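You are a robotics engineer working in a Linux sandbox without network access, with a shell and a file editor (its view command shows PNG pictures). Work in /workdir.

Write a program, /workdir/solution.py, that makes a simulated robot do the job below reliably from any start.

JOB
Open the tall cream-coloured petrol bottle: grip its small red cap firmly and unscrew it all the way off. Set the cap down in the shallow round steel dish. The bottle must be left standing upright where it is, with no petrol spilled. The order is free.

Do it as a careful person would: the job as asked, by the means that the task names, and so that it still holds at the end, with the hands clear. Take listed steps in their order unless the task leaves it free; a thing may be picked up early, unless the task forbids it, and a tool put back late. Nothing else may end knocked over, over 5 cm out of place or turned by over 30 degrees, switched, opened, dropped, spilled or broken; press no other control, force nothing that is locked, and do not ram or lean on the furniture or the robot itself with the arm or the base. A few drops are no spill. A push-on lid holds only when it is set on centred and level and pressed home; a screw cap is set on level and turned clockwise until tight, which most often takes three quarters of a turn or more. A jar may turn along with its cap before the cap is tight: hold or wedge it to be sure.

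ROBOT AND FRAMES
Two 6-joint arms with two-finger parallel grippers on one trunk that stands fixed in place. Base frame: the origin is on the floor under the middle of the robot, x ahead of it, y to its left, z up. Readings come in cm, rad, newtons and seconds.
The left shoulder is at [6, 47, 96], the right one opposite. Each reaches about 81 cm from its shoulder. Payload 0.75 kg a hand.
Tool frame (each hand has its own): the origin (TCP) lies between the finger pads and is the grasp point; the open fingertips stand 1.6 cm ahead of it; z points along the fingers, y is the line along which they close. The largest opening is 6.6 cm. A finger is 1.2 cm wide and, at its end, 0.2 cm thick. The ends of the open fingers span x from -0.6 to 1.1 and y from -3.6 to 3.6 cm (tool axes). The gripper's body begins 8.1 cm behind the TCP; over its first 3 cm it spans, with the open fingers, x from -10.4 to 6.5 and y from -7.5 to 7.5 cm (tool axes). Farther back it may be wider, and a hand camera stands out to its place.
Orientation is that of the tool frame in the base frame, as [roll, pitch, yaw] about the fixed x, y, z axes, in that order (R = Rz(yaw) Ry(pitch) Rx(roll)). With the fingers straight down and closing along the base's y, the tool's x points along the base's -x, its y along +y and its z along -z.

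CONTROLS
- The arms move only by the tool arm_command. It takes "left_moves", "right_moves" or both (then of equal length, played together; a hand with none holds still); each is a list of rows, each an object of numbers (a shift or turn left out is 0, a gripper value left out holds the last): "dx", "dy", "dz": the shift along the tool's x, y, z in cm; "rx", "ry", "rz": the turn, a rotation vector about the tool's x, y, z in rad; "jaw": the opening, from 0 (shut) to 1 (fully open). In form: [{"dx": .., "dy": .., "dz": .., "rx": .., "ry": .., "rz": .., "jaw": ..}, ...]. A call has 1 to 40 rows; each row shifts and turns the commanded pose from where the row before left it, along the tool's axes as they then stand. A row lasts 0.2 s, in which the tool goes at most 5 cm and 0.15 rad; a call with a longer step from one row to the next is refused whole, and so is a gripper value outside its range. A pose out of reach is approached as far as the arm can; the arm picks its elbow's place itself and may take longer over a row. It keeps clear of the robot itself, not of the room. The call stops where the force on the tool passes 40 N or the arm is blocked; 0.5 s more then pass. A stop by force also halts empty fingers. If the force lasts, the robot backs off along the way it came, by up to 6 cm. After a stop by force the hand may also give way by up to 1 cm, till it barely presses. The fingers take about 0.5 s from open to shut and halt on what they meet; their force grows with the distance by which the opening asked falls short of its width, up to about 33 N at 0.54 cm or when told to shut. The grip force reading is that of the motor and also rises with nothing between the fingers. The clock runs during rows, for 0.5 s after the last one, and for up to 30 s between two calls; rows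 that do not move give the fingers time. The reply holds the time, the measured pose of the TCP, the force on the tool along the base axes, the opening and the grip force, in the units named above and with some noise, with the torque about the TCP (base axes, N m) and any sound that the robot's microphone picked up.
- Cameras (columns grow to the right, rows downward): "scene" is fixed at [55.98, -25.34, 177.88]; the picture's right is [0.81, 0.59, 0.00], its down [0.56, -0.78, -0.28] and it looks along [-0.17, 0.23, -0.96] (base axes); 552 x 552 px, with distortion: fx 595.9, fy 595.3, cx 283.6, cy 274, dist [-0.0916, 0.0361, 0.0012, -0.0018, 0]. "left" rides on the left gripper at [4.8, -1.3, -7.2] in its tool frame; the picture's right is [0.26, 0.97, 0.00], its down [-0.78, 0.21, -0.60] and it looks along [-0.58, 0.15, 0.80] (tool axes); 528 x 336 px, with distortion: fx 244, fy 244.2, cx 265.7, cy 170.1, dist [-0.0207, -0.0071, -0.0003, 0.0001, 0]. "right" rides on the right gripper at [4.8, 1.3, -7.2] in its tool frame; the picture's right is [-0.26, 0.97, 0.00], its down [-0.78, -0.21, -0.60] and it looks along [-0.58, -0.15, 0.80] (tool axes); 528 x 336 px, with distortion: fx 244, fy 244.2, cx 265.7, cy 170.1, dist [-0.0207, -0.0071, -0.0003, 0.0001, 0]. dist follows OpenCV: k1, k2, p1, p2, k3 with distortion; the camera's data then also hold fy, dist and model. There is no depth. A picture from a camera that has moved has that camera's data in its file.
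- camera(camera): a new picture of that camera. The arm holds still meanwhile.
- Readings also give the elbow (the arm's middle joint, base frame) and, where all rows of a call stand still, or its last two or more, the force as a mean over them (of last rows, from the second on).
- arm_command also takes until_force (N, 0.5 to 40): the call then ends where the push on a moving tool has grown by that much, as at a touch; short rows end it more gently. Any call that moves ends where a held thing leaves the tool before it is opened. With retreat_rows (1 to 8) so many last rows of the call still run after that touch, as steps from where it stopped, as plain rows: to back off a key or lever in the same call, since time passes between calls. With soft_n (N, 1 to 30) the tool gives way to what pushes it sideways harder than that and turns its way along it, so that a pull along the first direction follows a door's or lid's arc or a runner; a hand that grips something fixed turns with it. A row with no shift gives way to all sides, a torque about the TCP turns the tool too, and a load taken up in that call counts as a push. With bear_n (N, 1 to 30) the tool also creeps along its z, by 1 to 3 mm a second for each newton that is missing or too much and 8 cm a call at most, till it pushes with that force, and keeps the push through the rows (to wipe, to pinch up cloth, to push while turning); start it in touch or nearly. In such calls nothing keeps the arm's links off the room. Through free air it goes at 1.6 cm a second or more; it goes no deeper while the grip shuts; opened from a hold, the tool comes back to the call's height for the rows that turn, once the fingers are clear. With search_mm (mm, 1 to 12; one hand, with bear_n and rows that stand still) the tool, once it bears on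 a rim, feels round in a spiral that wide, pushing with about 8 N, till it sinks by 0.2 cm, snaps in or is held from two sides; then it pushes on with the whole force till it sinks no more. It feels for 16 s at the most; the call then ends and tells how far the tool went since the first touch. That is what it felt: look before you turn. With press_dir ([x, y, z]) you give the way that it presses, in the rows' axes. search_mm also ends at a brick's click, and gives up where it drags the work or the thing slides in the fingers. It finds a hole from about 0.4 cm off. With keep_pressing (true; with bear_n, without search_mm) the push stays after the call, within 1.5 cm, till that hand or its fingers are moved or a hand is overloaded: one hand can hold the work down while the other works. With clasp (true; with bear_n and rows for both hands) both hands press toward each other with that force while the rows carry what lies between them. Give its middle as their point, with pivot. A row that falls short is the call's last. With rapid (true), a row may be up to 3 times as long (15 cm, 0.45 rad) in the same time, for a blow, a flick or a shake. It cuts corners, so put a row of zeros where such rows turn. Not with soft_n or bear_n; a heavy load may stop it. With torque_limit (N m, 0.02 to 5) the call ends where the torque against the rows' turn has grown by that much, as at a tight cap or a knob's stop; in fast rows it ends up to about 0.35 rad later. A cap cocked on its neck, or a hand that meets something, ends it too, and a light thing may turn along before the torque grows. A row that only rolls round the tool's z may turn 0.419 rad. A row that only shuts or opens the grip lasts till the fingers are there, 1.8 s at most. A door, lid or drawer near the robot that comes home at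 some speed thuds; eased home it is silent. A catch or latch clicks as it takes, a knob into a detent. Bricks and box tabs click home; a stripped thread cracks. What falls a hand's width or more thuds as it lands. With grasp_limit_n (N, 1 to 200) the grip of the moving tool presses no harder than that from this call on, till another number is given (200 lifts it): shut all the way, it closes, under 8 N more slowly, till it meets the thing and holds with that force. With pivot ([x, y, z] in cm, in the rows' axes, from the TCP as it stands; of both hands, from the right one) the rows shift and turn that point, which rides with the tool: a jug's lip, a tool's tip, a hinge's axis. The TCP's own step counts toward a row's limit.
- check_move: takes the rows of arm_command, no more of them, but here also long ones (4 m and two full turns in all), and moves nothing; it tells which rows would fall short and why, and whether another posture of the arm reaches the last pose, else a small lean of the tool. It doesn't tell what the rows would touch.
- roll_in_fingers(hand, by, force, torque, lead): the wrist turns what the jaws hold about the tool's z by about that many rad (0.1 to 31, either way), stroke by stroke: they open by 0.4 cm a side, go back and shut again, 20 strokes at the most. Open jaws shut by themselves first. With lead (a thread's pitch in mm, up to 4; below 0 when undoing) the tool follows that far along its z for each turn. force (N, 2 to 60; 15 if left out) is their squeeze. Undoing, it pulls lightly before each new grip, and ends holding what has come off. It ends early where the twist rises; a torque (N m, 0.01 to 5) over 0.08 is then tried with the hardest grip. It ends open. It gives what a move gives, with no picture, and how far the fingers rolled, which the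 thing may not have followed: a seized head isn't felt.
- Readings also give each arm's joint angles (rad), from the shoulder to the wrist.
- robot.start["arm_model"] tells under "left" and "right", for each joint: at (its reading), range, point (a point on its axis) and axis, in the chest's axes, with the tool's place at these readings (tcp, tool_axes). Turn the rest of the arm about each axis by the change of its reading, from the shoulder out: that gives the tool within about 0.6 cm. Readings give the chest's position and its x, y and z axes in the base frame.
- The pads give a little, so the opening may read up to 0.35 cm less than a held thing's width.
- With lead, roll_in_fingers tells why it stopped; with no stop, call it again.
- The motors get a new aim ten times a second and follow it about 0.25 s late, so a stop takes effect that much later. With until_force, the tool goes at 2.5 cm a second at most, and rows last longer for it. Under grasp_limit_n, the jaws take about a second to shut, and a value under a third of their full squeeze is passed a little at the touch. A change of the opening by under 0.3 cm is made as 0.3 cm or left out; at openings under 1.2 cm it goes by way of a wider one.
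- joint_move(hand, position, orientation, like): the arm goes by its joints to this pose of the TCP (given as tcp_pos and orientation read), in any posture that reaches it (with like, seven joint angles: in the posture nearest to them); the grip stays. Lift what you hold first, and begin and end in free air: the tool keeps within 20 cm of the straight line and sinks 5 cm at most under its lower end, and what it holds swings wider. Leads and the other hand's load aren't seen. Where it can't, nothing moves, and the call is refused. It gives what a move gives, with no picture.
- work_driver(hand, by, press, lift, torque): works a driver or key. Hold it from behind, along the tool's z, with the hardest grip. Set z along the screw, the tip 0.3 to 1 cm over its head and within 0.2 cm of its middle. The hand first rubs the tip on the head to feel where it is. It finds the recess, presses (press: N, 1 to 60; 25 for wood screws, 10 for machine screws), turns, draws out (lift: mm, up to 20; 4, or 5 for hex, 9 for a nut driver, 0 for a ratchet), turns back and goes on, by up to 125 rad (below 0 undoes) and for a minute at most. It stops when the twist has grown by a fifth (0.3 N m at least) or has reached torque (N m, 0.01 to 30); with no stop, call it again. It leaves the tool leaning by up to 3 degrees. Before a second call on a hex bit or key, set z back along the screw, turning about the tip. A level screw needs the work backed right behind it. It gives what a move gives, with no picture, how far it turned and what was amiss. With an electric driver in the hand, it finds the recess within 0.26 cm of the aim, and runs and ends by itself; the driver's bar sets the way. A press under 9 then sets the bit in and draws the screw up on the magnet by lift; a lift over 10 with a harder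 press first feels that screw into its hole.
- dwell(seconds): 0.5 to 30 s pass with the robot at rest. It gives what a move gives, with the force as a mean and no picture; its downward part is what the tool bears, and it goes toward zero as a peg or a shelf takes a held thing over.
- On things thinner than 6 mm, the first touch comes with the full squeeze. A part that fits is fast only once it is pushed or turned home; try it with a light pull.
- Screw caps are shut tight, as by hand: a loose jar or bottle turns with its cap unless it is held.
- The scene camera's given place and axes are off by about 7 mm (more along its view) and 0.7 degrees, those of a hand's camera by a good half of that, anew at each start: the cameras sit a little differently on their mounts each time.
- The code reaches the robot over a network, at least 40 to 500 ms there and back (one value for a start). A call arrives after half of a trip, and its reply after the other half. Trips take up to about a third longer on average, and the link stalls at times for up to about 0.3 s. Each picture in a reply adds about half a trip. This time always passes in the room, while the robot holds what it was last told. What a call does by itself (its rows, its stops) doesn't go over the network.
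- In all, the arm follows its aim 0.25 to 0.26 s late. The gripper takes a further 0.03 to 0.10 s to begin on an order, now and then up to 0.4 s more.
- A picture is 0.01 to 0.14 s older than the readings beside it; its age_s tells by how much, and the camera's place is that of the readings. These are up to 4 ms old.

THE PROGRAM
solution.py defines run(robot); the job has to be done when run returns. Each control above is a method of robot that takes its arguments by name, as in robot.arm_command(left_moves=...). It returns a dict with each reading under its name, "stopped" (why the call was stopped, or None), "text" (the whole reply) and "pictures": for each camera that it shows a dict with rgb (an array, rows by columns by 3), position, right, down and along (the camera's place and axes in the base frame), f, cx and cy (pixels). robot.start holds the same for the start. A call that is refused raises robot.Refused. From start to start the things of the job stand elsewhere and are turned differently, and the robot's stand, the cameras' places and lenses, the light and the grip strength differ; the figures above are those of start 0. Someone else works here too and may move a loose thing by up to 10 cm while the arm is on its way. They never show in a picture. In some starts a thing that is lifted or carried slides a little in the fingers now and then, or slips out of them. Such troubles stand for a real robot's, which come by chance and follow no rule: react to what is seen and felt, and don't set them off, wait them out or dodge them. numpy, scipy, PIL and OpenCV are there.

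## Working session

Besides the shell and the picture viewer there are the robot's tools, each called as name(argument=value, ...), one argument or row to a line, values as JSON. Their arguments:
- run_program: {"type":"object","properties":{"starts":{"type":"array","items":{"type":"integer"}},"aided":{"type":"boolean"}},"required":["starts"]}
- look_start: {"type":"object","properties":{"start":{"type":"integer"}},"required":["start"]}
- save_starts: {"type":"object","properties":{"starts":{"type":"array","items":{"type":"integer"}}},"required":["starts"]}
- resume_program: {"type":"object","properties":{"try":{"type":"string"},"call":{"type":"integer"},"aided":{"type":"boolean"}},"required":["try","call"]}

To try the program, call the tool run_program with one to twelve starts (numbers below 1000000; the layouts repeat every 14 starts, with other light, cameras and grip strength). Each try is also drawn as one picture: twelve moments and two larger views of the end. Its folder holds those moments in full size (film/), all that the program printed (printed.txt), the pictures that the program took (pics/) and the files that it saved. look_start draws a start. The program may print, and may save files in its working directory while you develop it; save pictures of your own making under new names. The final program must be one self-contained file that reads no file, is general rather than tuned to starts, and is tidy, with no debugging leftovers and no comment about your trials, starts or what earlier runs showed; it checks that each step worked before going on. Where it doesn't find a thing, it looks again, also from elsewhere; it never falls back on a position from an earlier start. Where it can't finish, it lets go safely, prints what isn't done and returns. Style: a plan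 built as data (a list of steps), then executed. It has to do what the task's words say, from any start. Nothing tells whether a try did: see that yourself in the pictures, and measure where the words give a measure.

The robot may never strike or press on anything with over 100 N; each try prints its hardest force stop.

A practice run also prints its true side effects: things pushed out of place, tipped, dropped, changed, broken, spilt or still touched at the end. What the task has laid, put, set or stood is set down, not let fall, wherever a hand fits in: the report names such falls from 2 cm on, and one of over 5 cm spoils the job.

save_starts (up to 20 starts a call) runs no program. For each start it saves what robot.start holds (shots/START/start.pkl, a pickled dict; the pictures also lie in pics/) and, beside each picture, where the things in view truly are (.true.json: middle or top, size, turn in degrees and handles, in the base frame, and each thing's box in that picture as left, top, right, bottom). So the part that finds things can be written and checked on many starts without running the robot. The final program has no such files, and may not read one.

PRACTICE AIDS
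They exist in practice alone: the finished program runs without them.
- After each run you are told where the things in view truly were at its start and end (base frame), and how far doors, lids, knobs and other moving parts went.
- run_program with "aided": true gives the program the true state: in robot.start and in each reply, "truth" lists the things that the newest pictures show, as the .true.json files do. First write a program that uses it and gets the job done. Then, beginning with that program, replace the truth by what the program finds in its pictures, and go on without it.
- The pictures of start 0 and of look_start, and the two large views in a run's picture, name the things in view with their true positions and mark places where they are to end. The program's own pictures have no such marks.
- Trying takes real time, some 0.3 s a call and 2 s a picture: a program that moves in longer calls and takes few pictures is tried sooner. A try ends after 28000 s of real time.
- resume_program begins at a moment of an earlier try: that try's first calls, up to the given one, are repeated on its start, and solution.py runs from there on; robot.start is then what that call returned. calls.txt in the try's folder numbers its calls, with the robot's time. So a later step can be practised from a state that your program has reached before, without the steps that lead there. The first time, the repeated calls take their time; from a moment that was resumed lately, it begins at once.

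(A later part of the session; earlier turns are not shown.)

View /workdir/m1.png

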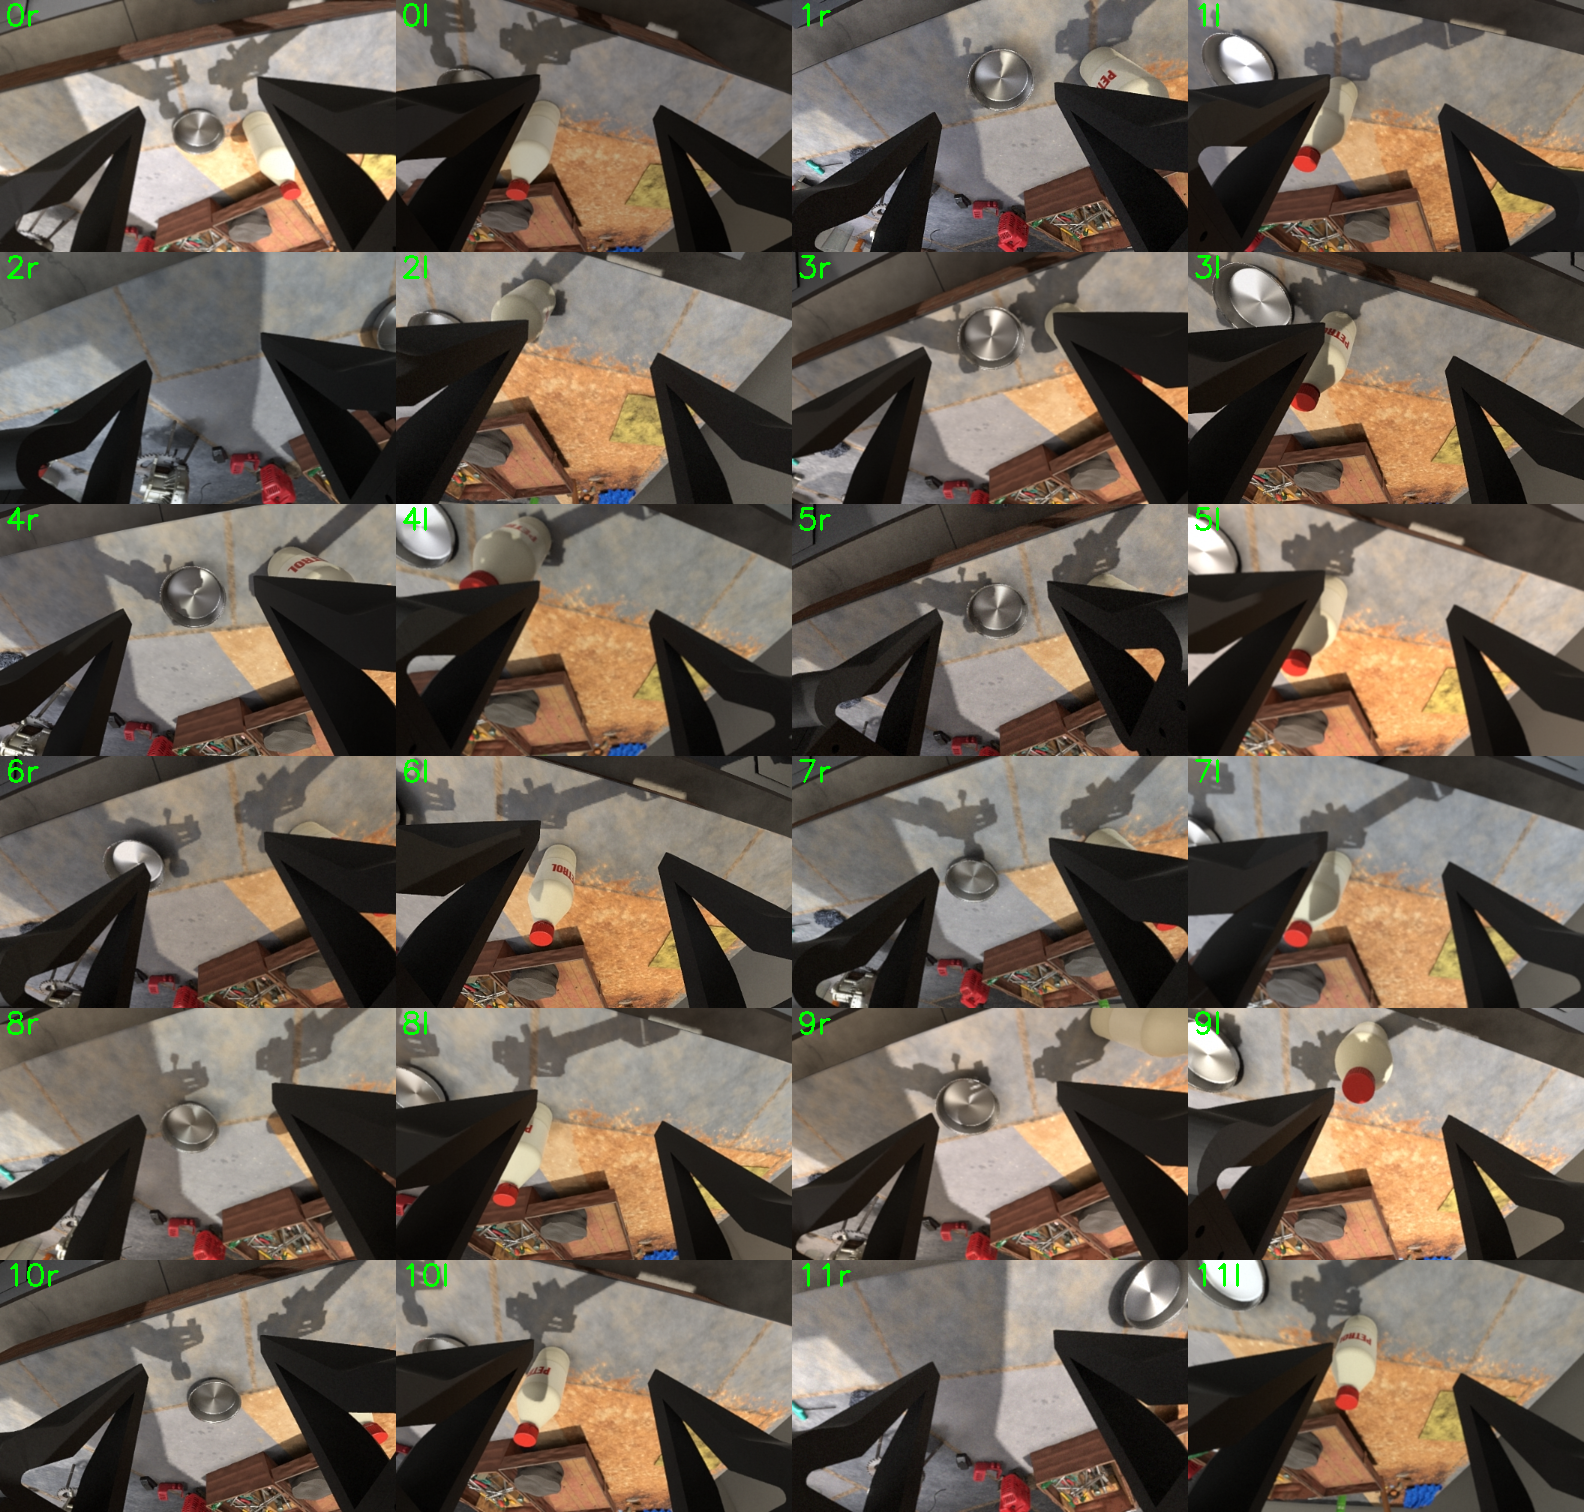

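View /workdir/m2.png

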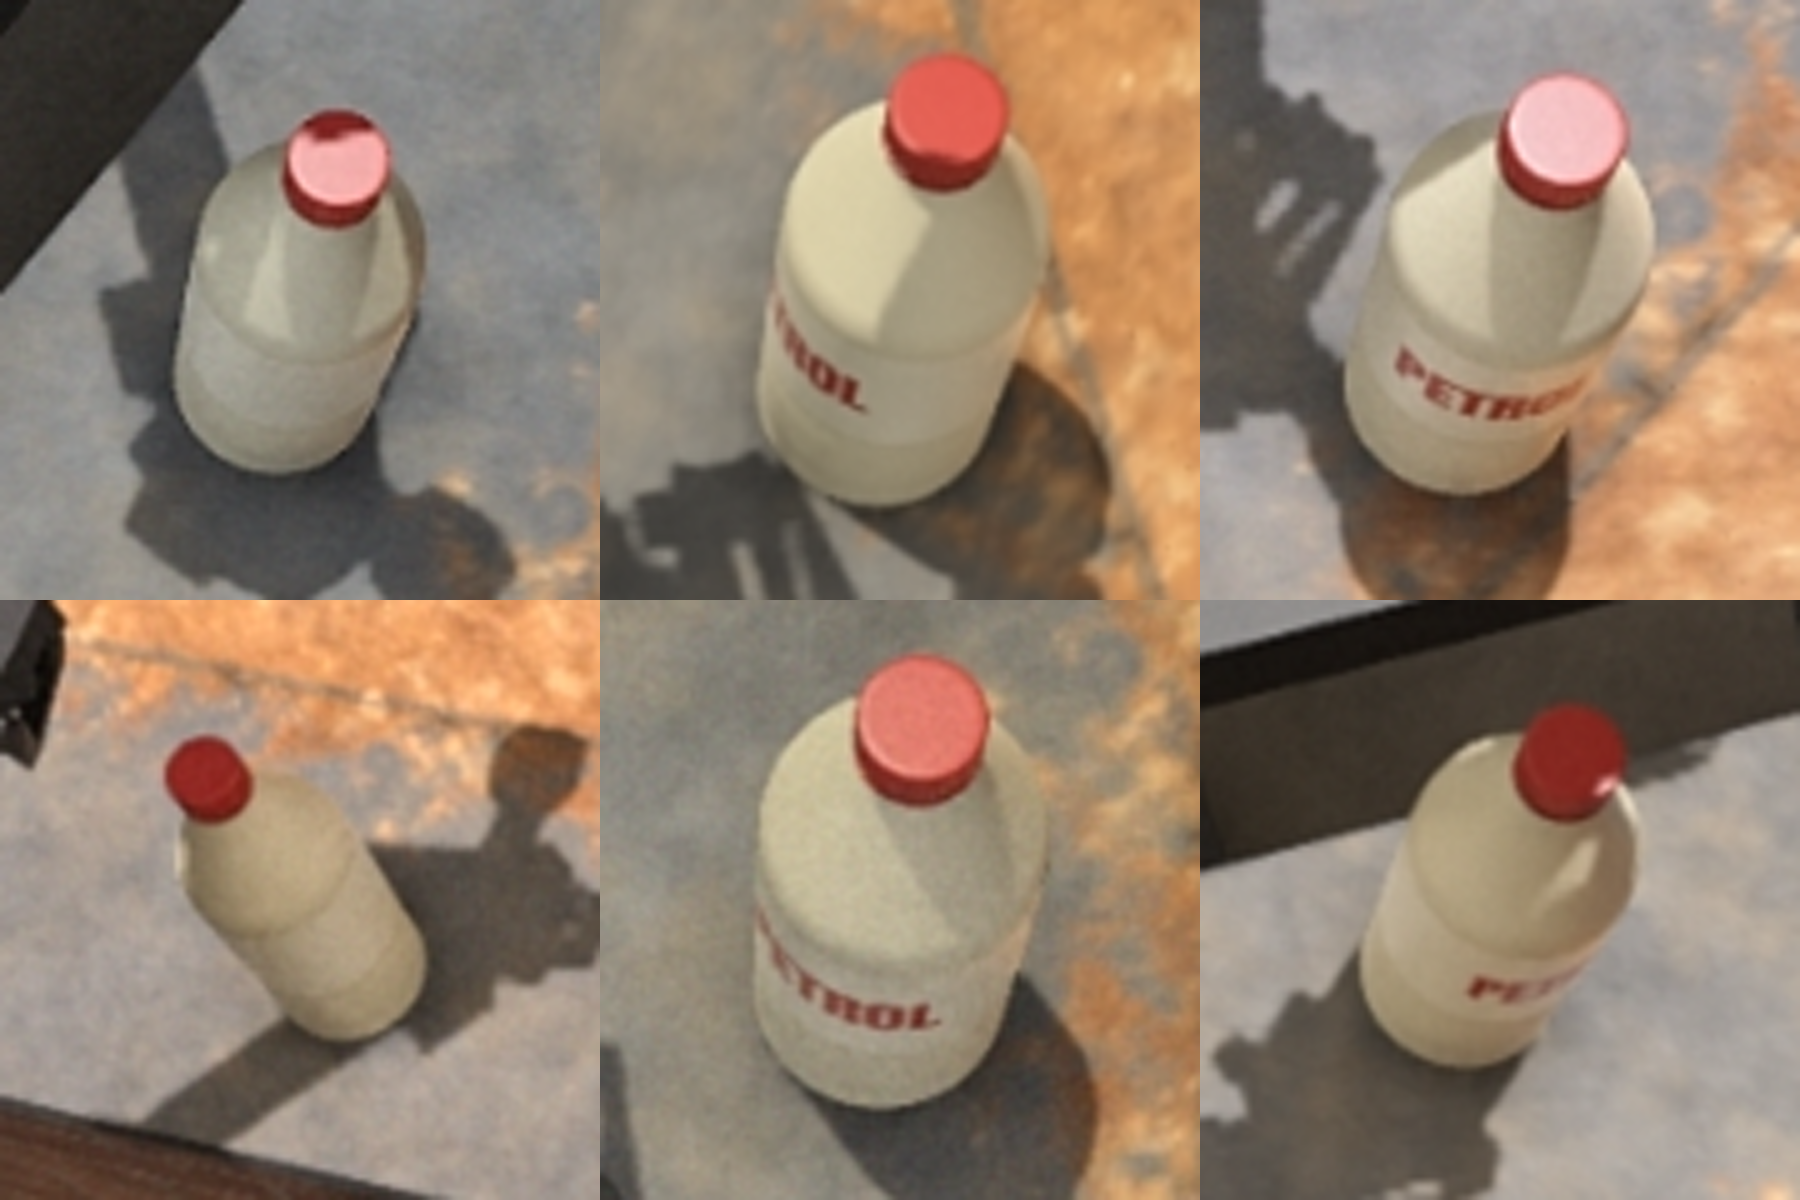

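```bash
mkdir -p /workdir/dev; cd /workdir/dev; cat > lib.py <<'EOF'
import pickle
import numpy as np, cv2
from scipy.spatial.transform import Rotation as Rot
UP=np.array([0,0,1.])
def rv(v): return Rot.from_rotvec(v).as_matrix()
def logR(R): return Rot.from_matrix(R).as_rotvec()
def tool_axes(heading,pitch,xup=False):
    z=np.array([np.cos(heading)*np.cos(pitch),np.sin(heading)*np.cos(pitch),-np.sin(pitch)])
    y=np.array([-np.sin(heading),np.cos(heading),0])*(-1 if xup else 1)
    return np.column_stack([np.cross(y,z),y,z])
class Kin:
    def __init__(s,start,side):
        m=start['arm_model'][side]
        s.at=np.array(m['at']);s.rng=np.array(m['range']);s.pt=np.array(m['point'])+start['chest position'];s.ax=np.array(m['axis'])
        s.tcp=np.array(m['tcp'])+start['chest position'];s.R0=Rot.from_matrix(np.array(m['tool_axes']).T).as_matrix()
        Rm=Rot.from_euler('xyz',start[side+'_orientation']).as_matrix()
        alt=s.R0.T
        if np.linalg.norm(logR(alt.T@Rm))<np.linalg.norm(logR(s.R0.T@Rm)): s.R0=alt
    def fk(s,q,jac=False):
        R=np.eye(3);t=np.zeros(3);A=[];P=[]
        for i in range(7):
            A.append(R@s.ax[i]);P.append(R@s.pt[i]+t)
            Ri=rv(s.ax[i]*(q[i]-s.at[i]));t=t+R@(s.pt[i]-Ri@s.pt[i]);R=R@Ri
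        p=R@s.tcp+t;Rt=R@s.R0
        if not jac: return p,Rt
        return p,Rt,np.array([np.r_[np.cross(a,p-c),20*a] for a,c in zip(A,P)]).T
    def ik(s,p,R,q):
        q=np.array(q,float)
        for _ in range(100):
            p0,R0,J=s.fk(q,True);e=np.r_[p-p0,20*logR(R@R0.T)]
            if np.linalg.norm(e)<.01:return q
            d=J.T@np.linalg.solve(J@J.T+.3*np.eye(6),e);d*=min(1,.25/np.abs(d).max())
            q=np.clip(q+d,s.rng[:,0],s.rng[:,1]);q[3]=max(q[3],.25)
        return None
class Bot:
    def __init__(s,robot):
        s.r=robot;s.last=robot.start;s.log=[('start',robot.start,None)]
        s.kin={h:Kin(robot.start,h) for h in('left','right')}
        s.cmd={h:s.pose(h) for h in('left','right')}
    def pose(s,h): return np.array(s.last[h+'_tcp_pos']),Rot.from_euler('xyz',s.last[h+'_orientation']).as_matrix()
    def q(s,h): return np.array(s.last[h+'_joint angles'])
    def rec(s,tag,rep):
        if 'left_tcp_pos' in rep: s.last=rep
        s.log.append((tag,rep,dict(s.cmd)));return rep
    def save(s): pickle.dump(s.log,open('log.pkl','wb'))
    def show(s,h,tag=''):
        p,R=s.pose(h);c,C=s.cmd[h];l=s.last
        print(f"{tag} t={l['clock']} {h} p={p.round(2)} err={(p-c).round(2)} rerr={np.degrees(logR(R@C.T)).round(1)} F={l[h+'_force']} T={l[h+'_wrist_torque']} gap={l[h+'_finger_gap']} g={l[h+'_grip_force']} q={l[h+'_joint angles']} stop={l['stopped']}")
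    def follow(s,h,poses,jaw=None,tag='',**kw):
        rows=[];p0,R0=s.cmd[h]
        for p,R in poses:
            d=R0.T@(p-p0);w=logR(R0.T@R)
            row=dict(zip(('dx','dy','dz','rx','ry','rz'),map(float,np.r_[d,w])))
            if jaw is not None: row['jaw']=jaw
            rows.append(row);p0,R0=p,R
        for i in range(0,len(rows),40):
            rep=s.r.arm_command(**{h+'_moves':rows[i:i+40]},**kw)
            s.cmd[h]=poses[min(i+40,len(rows))-1]
            s.rec(tag,rep)
            if rep['stopped']:
                s.cmd[h]=s.pose(h);break
        s.show(h,tag);return rep
    def line(s,h,p,R=None,step=1.5,turn=.08,still=1,**kw):
        p0,R0=s.cmd[h];R=R0 if R is None else R;w=logR(R@R0.T)
        n=int(max(1,np.ceil(np.linalg.norm(p-p0)/step),np.ceil(np.linalg.norm(w)/turn)))
        return s.follow(h,[(p0+(p-p0)*k/n,rv(w*k/n)@R0) for k in range(1,n+1)]+[(p,R)]*still,**kw)
    def joints(s,h,q,rate=.06,**kw):
        k=s.kin[h];q0=k.ik(*s.cmd[h],s.q(h));n=int(np.ceil(np.abs(q-q0).max()/rate))
        return s.follow(h,[k.fk(q0+(q-q0)*i/n) for i in range(1,n+1)],**kw)
    def jaw(s,h,j,**kw): return s.follow(h,[s.cmd[h]]*3,jaw=j,**kw)
    def pic(s,c,tag=''):
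        rep=s.rec('pic '+c+' '+tag,s.r.camera(camera=c));return rep['pictures'][c]
def truth(rep,name):
    for t in rep['truth']:
        if t['name']==name:return t
EOF
cat > t1.py <<'EOF'
from lib import *
s=pickle.load(open('../shots/0/start.pkl','rb'))
np.set_printoptions(precision=2,suppress=True,linewidth=200)
L=Kin(s,'left');Rk=Kin(s,'right')
print(L.fk(s['left_joint angles']))
for b in [(53.7,.6),(36,21.6),(32,18.2),(44.2,-2.9),(46.8,13.7)]:
    b=np.array([*b,99.5])
    for hd in(-70,-90,-110):
        R=tool_axes(np.radians(hd),0,True)
        print(b,hd,[L.ik(b,R,[.6,.5,0,1.2,a,1,c]) for a in(1.5,-1.5) for c in (1.5,-1.5)])
EOF
python3 t1.py
```

```text
(array([ 28.12,   7.45, 113.24]), array([[-1.  , -0.  , -0.01],
       [-0.  ,  1.  ,  0.01],
       [ 0.01,  0.01, -1.  ]]))
[53.7  0.6 99.5] -70 [array([0.59, 0.7 , 0.  , 1.43, 2.2 , 0.81, 0.76]), array([0.59, 0.7 , 0.  , 1.43, 2.2 , 0.81, 0.76]), None, None]
[53.7  0.6 99.5] -90 [array([0.51, 0.87, 0.  , 1.09, 1.78, 1.11, 1.13]), array([0.51, 0.87, 0.  , 1.09, 1.78, 1.11, 1.13]), array([0.51, 0.87, 0.  , 1.09, 1.78, 1.11, 1.13]), None]
[53.7  0.6 99.5] -110 [None, None, None, None]
[36.  21.6 99.5] -70 [array([0.28, 0.1 , 0.  , 2.51, 2.13, 1.27, 0.45]), array([0.28, 0.1 , 0.  , 2.51, 2.13, 1.27, 0.45]), None, None]
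[36.  21.6 99.5] -90 [array([0.18, 0.24, 0.  , 2.28, 1.72, 1.47, 0.62]), array([0.18, 0.24, 0.  , 2.28, 1.72, 1.47, 0.62]), array([0.18, 0.24, 0.  , 2.28, 1.72, 1.47, 0.62]), array([ 0.18,  0.24,  0.  ,  2.28, -1.42, -1.47, -2.52])]
[36.  21.6 99.5] -110 [array([0.18, 0.39, 0.  , 2.  , 1.45, 1.69, 0.74]), array([0.18, 0.39, 0.  , 2.  , 1.45, 1.69, 0.74]), array([0.18, 0.39, 0.  , 2.  , 1.45, 1.69, 0.74]), array([0.18, 0.39, 0.  , 2.  , 1.45, 1.69, 0.74])]
[32.  18.2 99.5] -70 [array([0.48, 0.04, 0.  , 2.6 , 2.34, 1.21, 0.36]), array([0.48, 0.04, 0.  , 2.6 , 2.34, 1.21, 0.36]), None, None]
[32.  18.2 99.5] -90 [array([0.33, 0.17, 0.  , 2.39, 1.85, 1.39, 0.56]), array([0.33, 0.17, 0.  , 2.39, 1.85, 1.39, 0.56]), array([0.33, 0.17, 0.  , 2.39, 1.85, 1.39, 0.56]), array([0.33, 0.17, 0.  , 2.39, 1.85, 1.39, 0.56])]
[32.  18.2 99.5] -110 [array([0.3 , 0.32, 0.  , 2.13, 1.53, 1.61, 0.69]), array([0.3 , 0.32, 0.  , 2.13, 1.53, 1.61, 0.69]), array([0.3 , 0.32, 0.  , 2.13, 1.53, 1.61, 0.69]), array([0.3 , 0.32, 0.  , 2.13, 1.53, 1.61, 0.69])]
[44.2 -2.9 99.5] -70 [array([0.78, 0.55, 0.  , 1.7 , 2.5 , 0.79, 0.48]), array([0.78, 0.55, 0.  , 1.7 , 2.5 , 0.79, 0.48]), None, None]
[44.2 -2.9 99.5] -90 [array([0.66, 0.67, 0.  , 1.47, 1.97, 1.03, 0.88]), array([0.66, 0.67, 0.  , 1.47, 1.97, 1.03, 0.88]), array([0.66, 0.67, 0.  , 1.47, 1.97, 1.03, 0.88]), None]
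[44.2 -2.9 99.5] -110 [array([0.6 , 0.88, 0.  , 1.07, 1.67, 1.33, 1.18]), array([0.6 , 0.88, 0.  , 1.07, 1.67, 1.33, 1.18]), array([0.6 , 0.88, 0.  , 1.07, 1.67, 1.33, 1.18]), None]
[46.8 13.7 99.5] -70 [array([0.4 , 0.38, 0.  , 2.02, 2.18, 1.09, 0.59]), array([0.4 , 0.38, 0.  , 2.02, 2.18, 1.09, 0.59]), None, None]
[46.8 13.7 99.5] -90 [array([0.32, 0.52, 0.  , 1.76, 1.78, 1.33, 0.84]), array([0.32, 0.52, 0.  , 1.76, 1.78, 1.33, 0.84]), array([0.32, 0.52, 0.  , 1.76, 1.78, 1.33, 0.84]), None]
[46.8 13.7 99.5] -110 [array([0.3 , 0.71, 0.  , 1.4 , 1.54, 1.62, 1.03]), array([0.3 , 0.71, 0.  , 1.4 , 1.54, 1.62, 1.03]), array([0.3 , 0.71, 0.  , 1.4 , 1.54, 1.62, 1.03]), None]
```

```bash
cd /workdir/dev; cat > e1.py <<'EOF'
def run(robot):
    np.set_printoptions(precision=2,suppress=True,linewidth=200)
    B=Bot(robot)
    try:
        print(robot.start['truth'])
        c=np.array(truth(robot.start,'lid')['centre'])
        for i in range(3): B.follow('left',[B.cmd['left']]*2,tag='still')
        B.line('left',B.cmd['left'][0]+[3,18,0],tag='aside')
        R=tool_axes(np.radians(-90),0,True)
        g=np.array([c[0],c[1],99.5])
        q=B.kin['left'].ik(g-12*R[:,2],R,[.5,.6,0,1.5,1.8,1.2,.9]);print(q)
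        B.joints('left',q,tag='pre')
        for i in range(2): B.follow('left',[B.cmd['left']]*2,tag='still')
        B.pic('left');B.pic('scene')
        hd=np.arctan2(c[1]+47,c[0]-6)
        Rr=tool_axes(hd,np.radians(25))
        B.line('right',B.cmd['right'][0]+[3,-12,0],tag='aside')
        q=B.kin['right'].ik(c-12*Rr[:,2],Rr,B.q('right'));print(q)
        B.joints('right',q,tag='pre')
        B.pic('right');B.pic('left')
        B.line('left',g-6*R[:,2],tag='near');B.pic('left');B.pic('right')
        B.line('right',c-6*Rr[:,2],tag='near');B.pic('left');B.pic('right');B.pic('scene')
        print(B.last['text'])
        print(B.last['truth'])
    finally:
        B.save()
EOF
cat lib.py e1.py > ../solution.py
```

```text
(no output)
```

run_program(
  starts=[0],
  aided=true,
)

```text
start 0: the program ran to its end; ended at 32 s after 20 calls; force stops 0; side effects: none; picture: runs/002_start0/film.png
truly, at the start (base frame, cm): petrol bottle middle [53.7, 0.6, 90.4], turned 119.0 degrees; lid middle [53.7, 0.6, 102.3], turned 119.0 degrees; screw dish middle [51.8, -16.5, 80.1], turned -106.0 degrees
truly, at the end (base frame, cm): petrol bottle middle [53.7, 0.6, 90.4], turned 119.0 degrees; lid middle [53.7, 0.6, 102.3], turned 119.0 degrees; screw dish middle [51.8, -16.5, 80.1], turned -106.0 degrees; knitted cap middle [91.0, -5.2, 89.6]; toolbox hasp middle [93.6, 18.0, 88.4], turned to -0.0 degrees (shut 186.0, open 0.0)
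truly, parts that move: toolbox hasp turns from 186 (shut) to 0 (open) degrees: -0 at the start, -0 to -0 on the way, -0 at the end
, 2.9] T=[-0.24, 0.03, -0.35] gap=6.6 g=0.0 q=[0.298, 0.705, 0.0, 1.403, 1.738, 1.328, 1.005] stop=None
still t=15.7 left p=[ 53.48  12.45 100.01] err=[-0.22 -0.15  0.51] rerr=[-0.9 -0.3 -0.2] F=[1.3, 0.0, 3.6] T=[-0.27, -0.01, -0.37] gap=6.6 g=0.1 q=[0.298, 0.705, 0.0, 1.403, 1.738, 1.328, 1.005] stop=None
aside t=19.1 right p=[ 29.29 -24.35 115.74] err=[ 0.09  0.22 -0.34] rerr=[-0.5  0.8 -0. ] F=[9.8, 10.6, 10.6] T=[-0.38, 0.27, -0.08] gap=6.6 g=0.1 q=[0.771, -0.047, 0.0, 1.299, 0.0, 1.916, 0.771] stop=None
[ 0.78  0.13  0.    1.75 -0.    0.13  0.  ]
pre t=26.0 right p=[ 46.05  -7.27 108.08] err=[ 0.05 -0.19  0.71] rerr=[ 0.5  0.1 -0.2] F=[0.5, -0.9, 5.6] T=[-0.27, 0.33, 0.0] gap=6.6 g=0.1 q=[0.78, 0.12, 0.0, 1.742, 0.024, 0.14, -0.017] stop=None
near t=28.6 left p=[53.52  6.8  99.58] err=[-0.18  0.2   0.08] rerr=[-0.4  0.1 -0.2] F=[-18.8, 8.9, 1.5] T=[-0.08, -0.09, -0.44] gap=6.6 g=0.0 q=[0.401, 0.768, 0.0, 1.288, 1.773, 1.222, 1.049] stop=None
near t=31.2 right p=[ 49.76  -3.49 104.91] err=[-0.09 -0.25  0.07] rerr=[-0.2  0.4 -0.3] F=[-8.6, -11.0, -1.2] T=[-0.04, 0.17, -0.03] gap=6.6 g=0.1 q=[0.784, 0.321, 0.0, 1.559, -0.009, 0.136, 0.012] stop=None
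clock: 31.2
left_tcp_pos: [53.52, 6.8, 99.58]
left_orientation: [0.148, -1.564, 1.421]
left_force: [-18.5, 9.8, 2.7]
left_wrist_torque: [-0.08, -0.06, -0.46]
left_finger_gap: 6.6
left_grip_force: 0.1
left_joint angles: [0.401, 0.768, 0.0, 1.288, 1.773, 1.222, 1.049]
left_elbow: [29.09, 37.2, 113.4]
right_tcp_pos: [49.76, -3.49, 104.91]
right_orientation: [3.135, 1.127, -2.369]
right_force: [-8.6, -11.0, -1.2]
right_wrist_torque: [-0.04, 0.17, -0.03]
right_finger_gap: 6.6
right_grip_force: 0.1
right_joint angles: [0.784, 0.321, 0.0, 1.559, -0.009, 0.136, 0.012]
right_elbow: [16.7, -36.42, 122.6]
right joints allow a turn about the tool's z of: [3.142, -3.142]
chest position: [0.0, 0.0, 95.99]
chest axes: [[1.0, 0.0, 0.0], [0.0, 1.0, 0.0], [0.0, 0.0, 1.0]]
[{'name': 'petrol bottle', 'centre': [53.7, 0.6, 90.4], 'size': [8.2, 8.2, 24.8], 'yaw': 119.0, 'tilt': 0, 'foot_top_z': [78.0, 102.8]}, {'name': 'lid', 'centre': [53.7, 0.6, 102.3], 'size': [3.4, 3.4, 1.6], 'yaw': 119.0, 'tilt': 0, 'foot_top_z': [101.5, 103.1]}, {'name': 'screw dish', 'centre': [51.8, -16.5, 80.1], 'size': [15.0, 14.6, 4.2], 'yaw': -106.0, 'tilt': 0, 'foot_top_z': [78.0, 82.2]}, {'name': 'knitted cap', 'centre': [91.0, -5.2, 89.6], 'corners': [[100.2, -6.9, 87.9], [94.1, 2.1, 86.8], [81.8, -4.1, 87.8], [87.9, -13.1, 88.9]], 'top_z': 93.3}]
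```

```bash
cd /workdir; ls -R runs/002_start0; cat runs/002_start0/printed.txt | head -20; cat runs/002_start0/calls.txt
```

```text
runs/002_start0:
calls.txt
film
film.png
log.pkl
pics
printed.txt
solution.py

runs/002_start0/film:
00_0s.png
01_7s.png
02_7s.png
03_13s.png
04_16s.png
05_16s.png
06_26s.png
07_26s.png
08_31s.png
09_32s.png
10_32s.png
11_32s.png

runs/002_start0/pics:
000_left.json
000_left.png
000_right.json
000_right.png
000_scene.json
000_scene.png
010_left.json
010_left.png
011_scene.json
011_scene.png
015_right.json
015_right.png
016_left.json
016_left.png
018_left.json
018_left.png
019_right.json
019_right.png
022_left.json
022_left.png
023_right.json
023_right.png
024_scene.json
024_scene.png
[{'name': 'petrol bottle', 'centre': [53.7, 0.6, 90.4], 'size': [8.2, 8.2, 24.8], 'yaw': 119.0, 'tilt': 0, 'foot_top_z': [78.0, 102.8]}, {'name': 'lid', 'centre': [53.7, 0.6, 102.3], 'size': [3.4, 3.4, 1.6], 'yaw': 119.0, 'tilt': 0, 'foot_top_z': [101.5, 103.1]}, {'name': 'screw dish', 'centre': [51.8, -16.5, 80.1], 'size': [15.0, 14.6, 4.2], 'yaw': -106.0, 'tilt': 0, 'foot_top_z': [78.0, 82.2]}]
still t=1.2 left p=[ 28.16   7.44 113.14] err=[ 0.05 -0.03 -0.18] rerr=[0.1 0.1 0.1] F=[8.8, -15.4, 13.5] T=[0.33, 0.29, -0.03] gap=6.6 g=0.0 q=[1.061, 0.456, 0.0, 0.675, -0.002, 2.026, 1.061] stop=None
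still t=2.3 left p=[ 28.16   7.44 113.14] err=[ 0.05 -0.03 -0.18] rerr=[0.1 0.1 0.1] F=[4.0, -6.2, 5.3] T=[0.11, 0.17, -0.07] gap=6.6 g=0.2 q=[1.061, 0.456, 0.0, 0.675, -0.002, 2.026, 1.061] stop=None
still t=3.4 left p=[ 28.16   7.44 113.14] err=[ 0.05 -0.03 -0.18] rerr=[0.1 0.1 0.1] F=[3.3, -5.8, 4.9] T=[0.09, 0.17, -0.04] gap=6.6 g=0.1 q=[1.061, 0.456, 0.0, 0.675, -0.002, 2.026, 1.061] stop=None
aside t=6.9 left p=[ 31.25  25.23 112.97] err=[ 0.14 -0.24 -0.35] rerr=[0.1 0.5 0.1] F=[12.3, -11.2, 10.0] T=[0.37, 0.27, 0.07] gap=6.6 g=0.1 q=[0.712, -0.049, 0.0, 1.395, -0.002, 1.817, 0.712] stop=None
[0.29 0.71 0.   1.4  1.73 1.32 1.01]
pre t=13.5 left p=[ 53.42  12.38 100.01] err=[-0.28 -0.22  0.51] rerr=[-0.7 -0.4 -0.4] F=[3.8, -1.7, 4.3] T=[-0.11, -0.01, -0.44] gap=6.6 g=0.0 q=[0.298, 0.703, 0.0, 1.401, 1.735, 1.328, 1.005] stop=None
still t=14.6 left p=[ 53.48  12.45 100.01] err=[-0.22 -0.15  0.51] rerr=[-0.9 -0.3 -0.2] F=[0.5, -0.1, 2.9] T=[-0.24, 0.03, -0.35] gap=6.6 g=0.0 q=[0.298, 0.705, 0.0, 1.403, 1.738, 1.328, 1.005] stop=None
still t=15.7 left p=[ 53.48  12.45 100.01] err=[-0.22 -0.15  0.51] rerr=[-0.9 -0.3 -0.2] F=[1.3, 0.0, 3.6] T=[-0.27, -0.01, -0.37] gap=6.6 g=0.1 q=[0.298, 0.705, 0.0, 1.403, 1.738, 1.328, 1.005] stop=None
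aside t=19.1 right p=[ 29.29 -24.35 115.74] err=[ 0.09  0.22 -0.34] rerr=[-0.5  0.8 -0. ] F=[9.8, 10.6, 10.6] T=[-0.38, 0.27, -0.08] gap=6.6 g=0.1 q=[0.771, -0.047, 0.0, 1.299, 0.0, 1.916, 0.771] stop=None
[ 0.78  0.13  0.    1.75 -0.    0.13  0.  ]
pre t=26.0 right p=[ 46.05  -7.27 108.08] err=[ 0.05 -0.19  0.71] rerr=[ 0.5  0.1 -0.2] F=[0.5, -0.9, 5.6] T=[-0.27, 0.33, 0.0] gap=6.6 g=0.1 q=[0.78, 0.12, 0.0, 1.742, 0.024, 0.14, -0.017] stop=None
near t=28.6 left p=[53.52  6.8  99.58] err=[-0.18  0.2   0.08] rerr=[-0.4  0.1 -0.2] F=[-18.8, 8.9, 1.5] T=[-0.08, -0.09, -0.44] gap=6.6 g=0.0 q=[0.401, 0.768, 0.0, 1.288, 1.773, 1.222, 1.049] stop=None
near t=31.2 right p=[ 49.76  -3.49 104.91] err=[-0.09 -0.25  0.07] rerr=[-0.2  0.4 -0.3] F=[-8.6, -11.0, -1.2] T=[-0.04, 0.17, -0.03] gap=6.6 g=0.1 q=[0.784, 0.321, 0.0, 1.559, -0.009, 0.136, 0.012] stop=None
clock: 31.2
left_tcp_pos: [53.52, 6.8, 99.58]
left_orientation: [0.148, -1.564, 1.421]
left_force: [-18.5, 9.8, 2.7]
left_wrist_torque: [-0.08, -0.06, -0.46]
left_finger_gap: 6.6
1 1.2 s arm_command
2 2.3 s arm_command
3 3.4 s arm_command
4 6.9 s arm_command
5 13.5 s arm_command
6 14.6 s arm_command
7 15.7 s arm_command
8 15.9 s camera
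9 16.2 s camera
10 19.1 s arm_command
11 26.0 s arm_command
12 26.2 s camera
13 26.6 s camera
14 28.6 s arm_command
15 28.8 s camera
16 29.1 s camera
17 31.2 s arm_command
18 31.4 s camera
19 31.7 s camera
20 32.0 s camera
```

View /workdir/runs/002_start0/film.png

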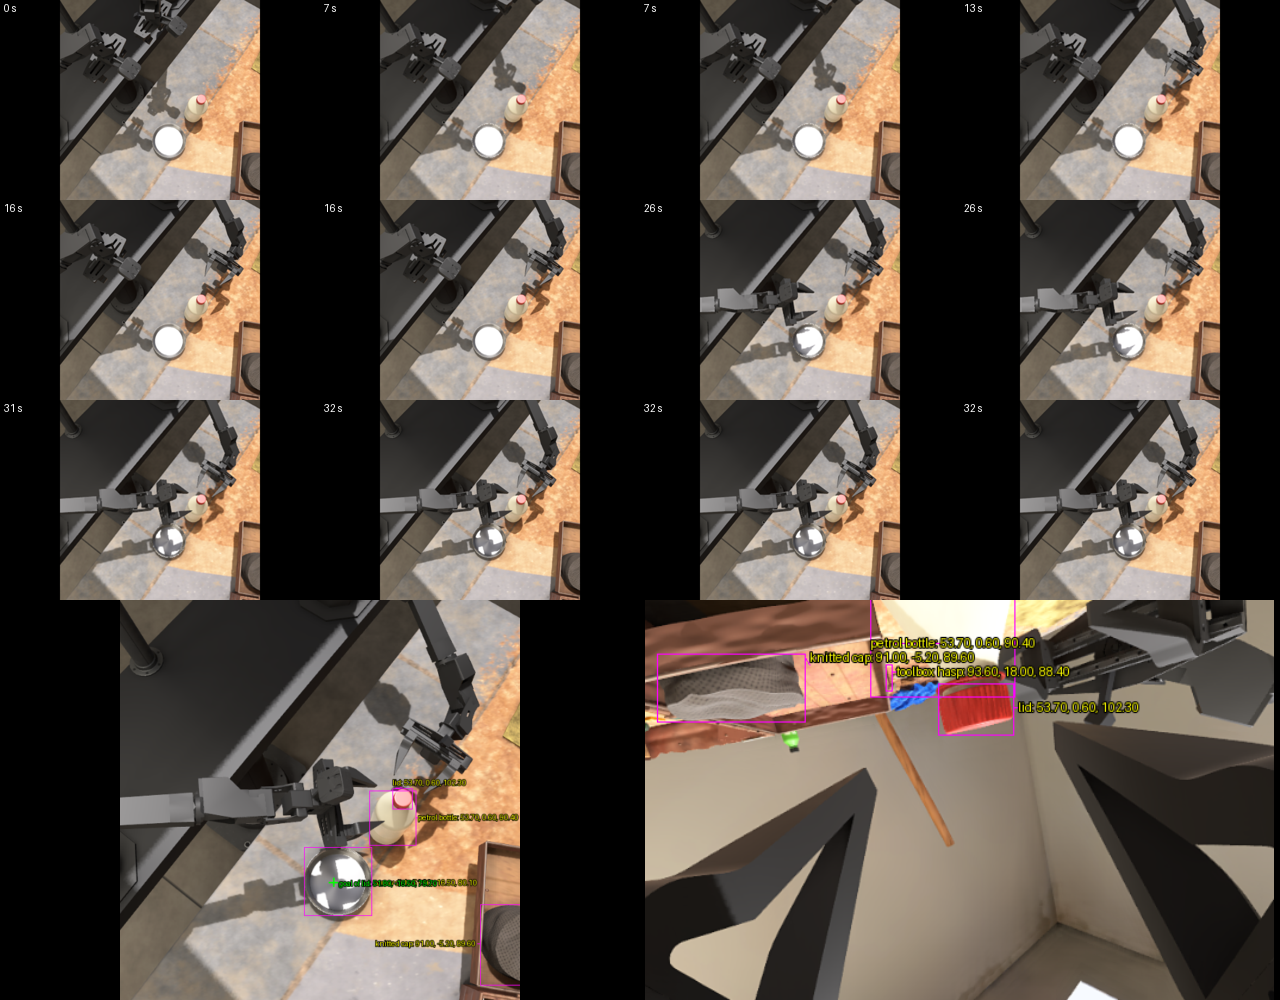

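```bash
cd /workdir; cat > dev/mont.py <<'EOF'
import sys,cv2,numpy as np,glob
def mont(files,out,cols=2,scale=1.5):
    ims=[]
    for f in files:
        im=cv2.imread(f) if isinstance(f,str) else f
        im=cv2.resize(im,None,fx=scale,fy=scale,interpolation=cv2.INTER_CUBIC)
        if isinstance(f,str): cv2.putText(im,f.split('/')[-1][:-4],(5,20),0,.6,(0,255,0),2)
        ims.append(im)
    H=max(i.shape[0] for i in ims);W=max(i.shape[1] for i in ims)
    rows=(len(ims)+cols-1)//cols
    o=np.zeros((rows*H,cols*W,3),np.uint8)
    for k,i in enumerate(ims): o[k//cols*H:k//cols*H+i.shape[0],k%cols*W:k%cols*W+i.shape[1]]=i
    cv2.imwrite(out,o)
if __name__=='__main__':
    mont(sys.argv[3:],'/workdir/m1.png',int(sys.argv[1]),float(sys.argv[2]))
EOF
cd runs/002_start0/pics; python3 ../../../dev/mont.py 2 1.6 010_left.png 015_right.png 018_left.png 019_right.png 022_left.png 023_right.png
```

```text
(no output)
```

View /workdir/m1.png

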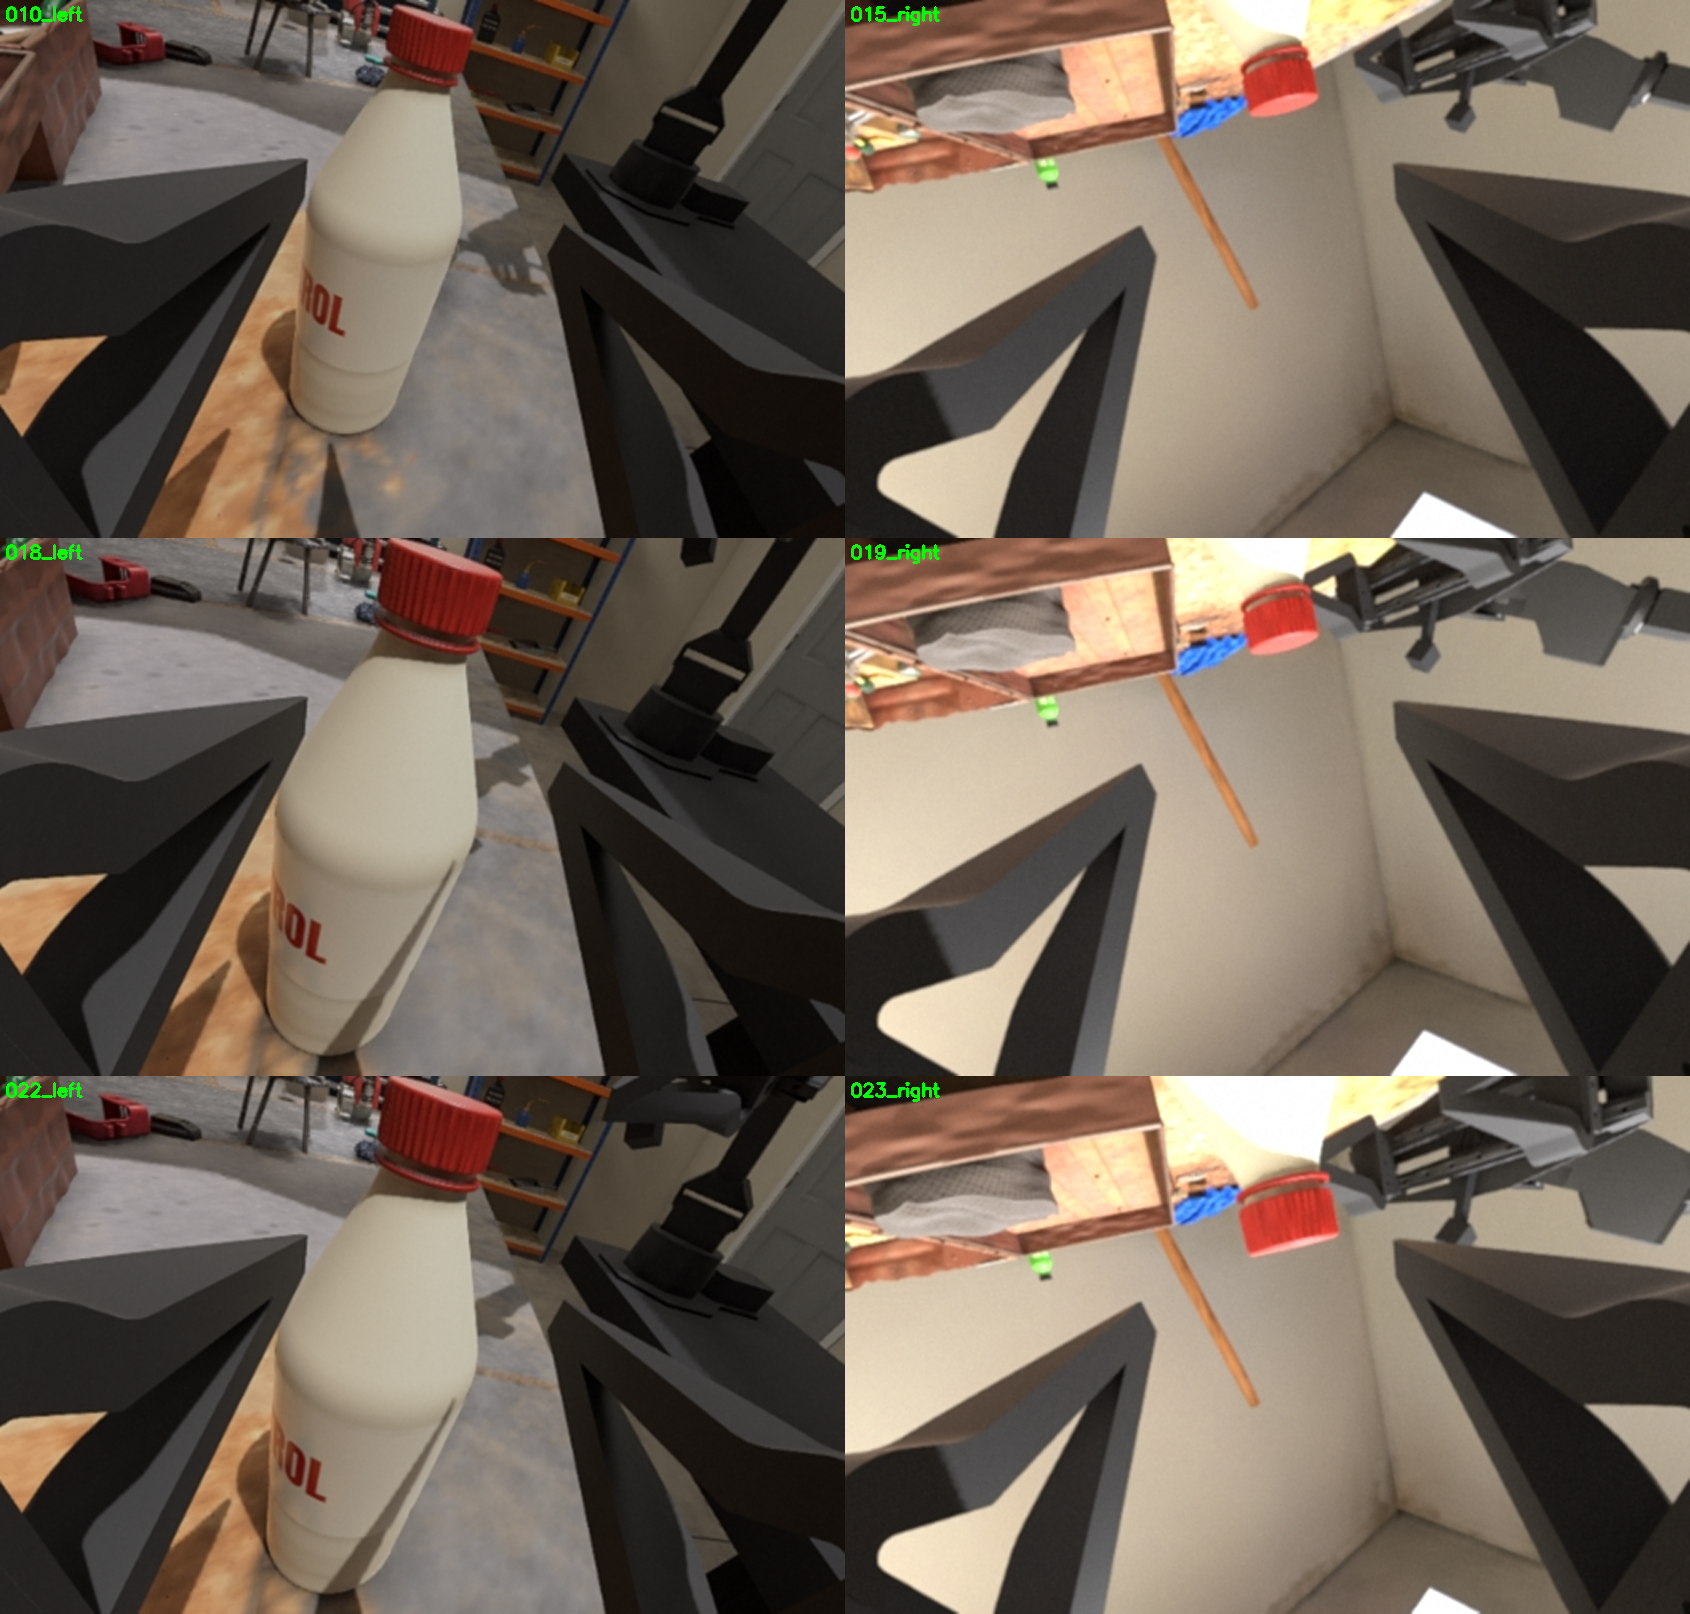

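```bash
cd /workdir/dev; cat > cam.py <<'EOF'
import numpy as np,cv2,pickle
from scipy.spatial.transform import Rotation as Rot
class Cam:
    def __init__(s,p):
        s.rgb=p['rgb'];s.pos=np.array(p['position'],float)
        s.R=Rot.from_matrix(np.column_stack([p['right'],p['down'],p['along']])).as_matrix()
        s.K=np.array([[p['f'],0,p['cx']],[0,p.get('fy',p['f']),p['cy']],[0,0,1.]]);s.dist=np.array(p.get('dist',np.zeros(5)),float)
    def px(s,P):
        P=np.asarray(P,float);c=(P.reshape(-1,3)-s.pos)@s.R
        return cv2.projectPoints(c,np.zeros(3),np.zeros(3),s.K,s.dist)[0].reshape(P.shape[:-1]+(2,))
    def ray(s,uv):
        n=cv2.undistortPoints(np.array(uv,float).reshape(-1,1,2),s.K,s.dist).reshape(-1,2)
        d=np.c_[n,np.ones(len(n))]@s.R.T
        return (d/np.linalg.norm(d,axis=1)[:,None]).reshape(np.shape(uv)[:-1]+(3,))
def pics(run):
    log=pickle.load(open(f'/workdir/runs/{run}/log.pkl','rb'))
    return [(t,r) for t,r,c in log if t.startswith('pic')]
EOF
cat > t2.py <<'EOF'
from cam import *
from mont import mont
P=pics('002_start0');ims=[]
for t,r in P:
    c=t.split()[1]
    if c=='scene':continue
    cam=Cam(r['pictures'][c]);b=np.array([53.7,.6,0])
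    d=b-cam.pos;d[2]=0;d/=np.linalg.norm(d);e=np.cross(d,[0,0,1])
    s=30
    U,Z=np.meshgrid(np.arange(-6*s,6*s)/s,105-np.arange(30*s)/s)
    X=b+U[...,None]*e+Z[...,None]*np.array([0,0,1])
    uv=cam.px(X).astype('f4')
    im=cv2.remap(cam.rgb[:,:,::-1],uv[...,0],uv[...,1],cv2.INTER_CUBIC)
    for z in range(76,105):
        cv2.line(im,(0,(105-z)*s),(30,(105-z)*s),(0,255,0));cv2.putText(im,str(z),(30,(105-z)*s+4),0,.4,(0,255,0))
    cv2.line(im,(6*s,0),(6*s,30*s),(255,255,0))
    for z in(101.5,103.1):cv2.line(im,(int(4.3*s),int((105-z)*s)),(int(7.7*s),int((105-z)*s)),(255,255,0))
    print(t,cam.pos,np.linalg.norm((b-cam.pos)[:2]))
    ims.append(im)
mont([ims[i] for i in (0,3,1,6)],'/workdir/m1.png',4,1.3)
EOF
python3 t2.py
```

```text
pic left  [ 54.78  19.74 104.77] 19.17044600420136
pic right  [ 39.02 -12.31 106.71] 19.549181568546548
pic left  [ 54.78  19.74 104.77] 19.17044600420136
pic left  [ 54.81  14.07 104.42] 13.515657586665919
pic right  [ 39.02 -12.31 106.71] 19.549181568546548
pic left  [ 54.82  14.07 104.42] 13.516482530599445
pic right  [ 42.72  -8.53 103.69] 14.279961484541898
```

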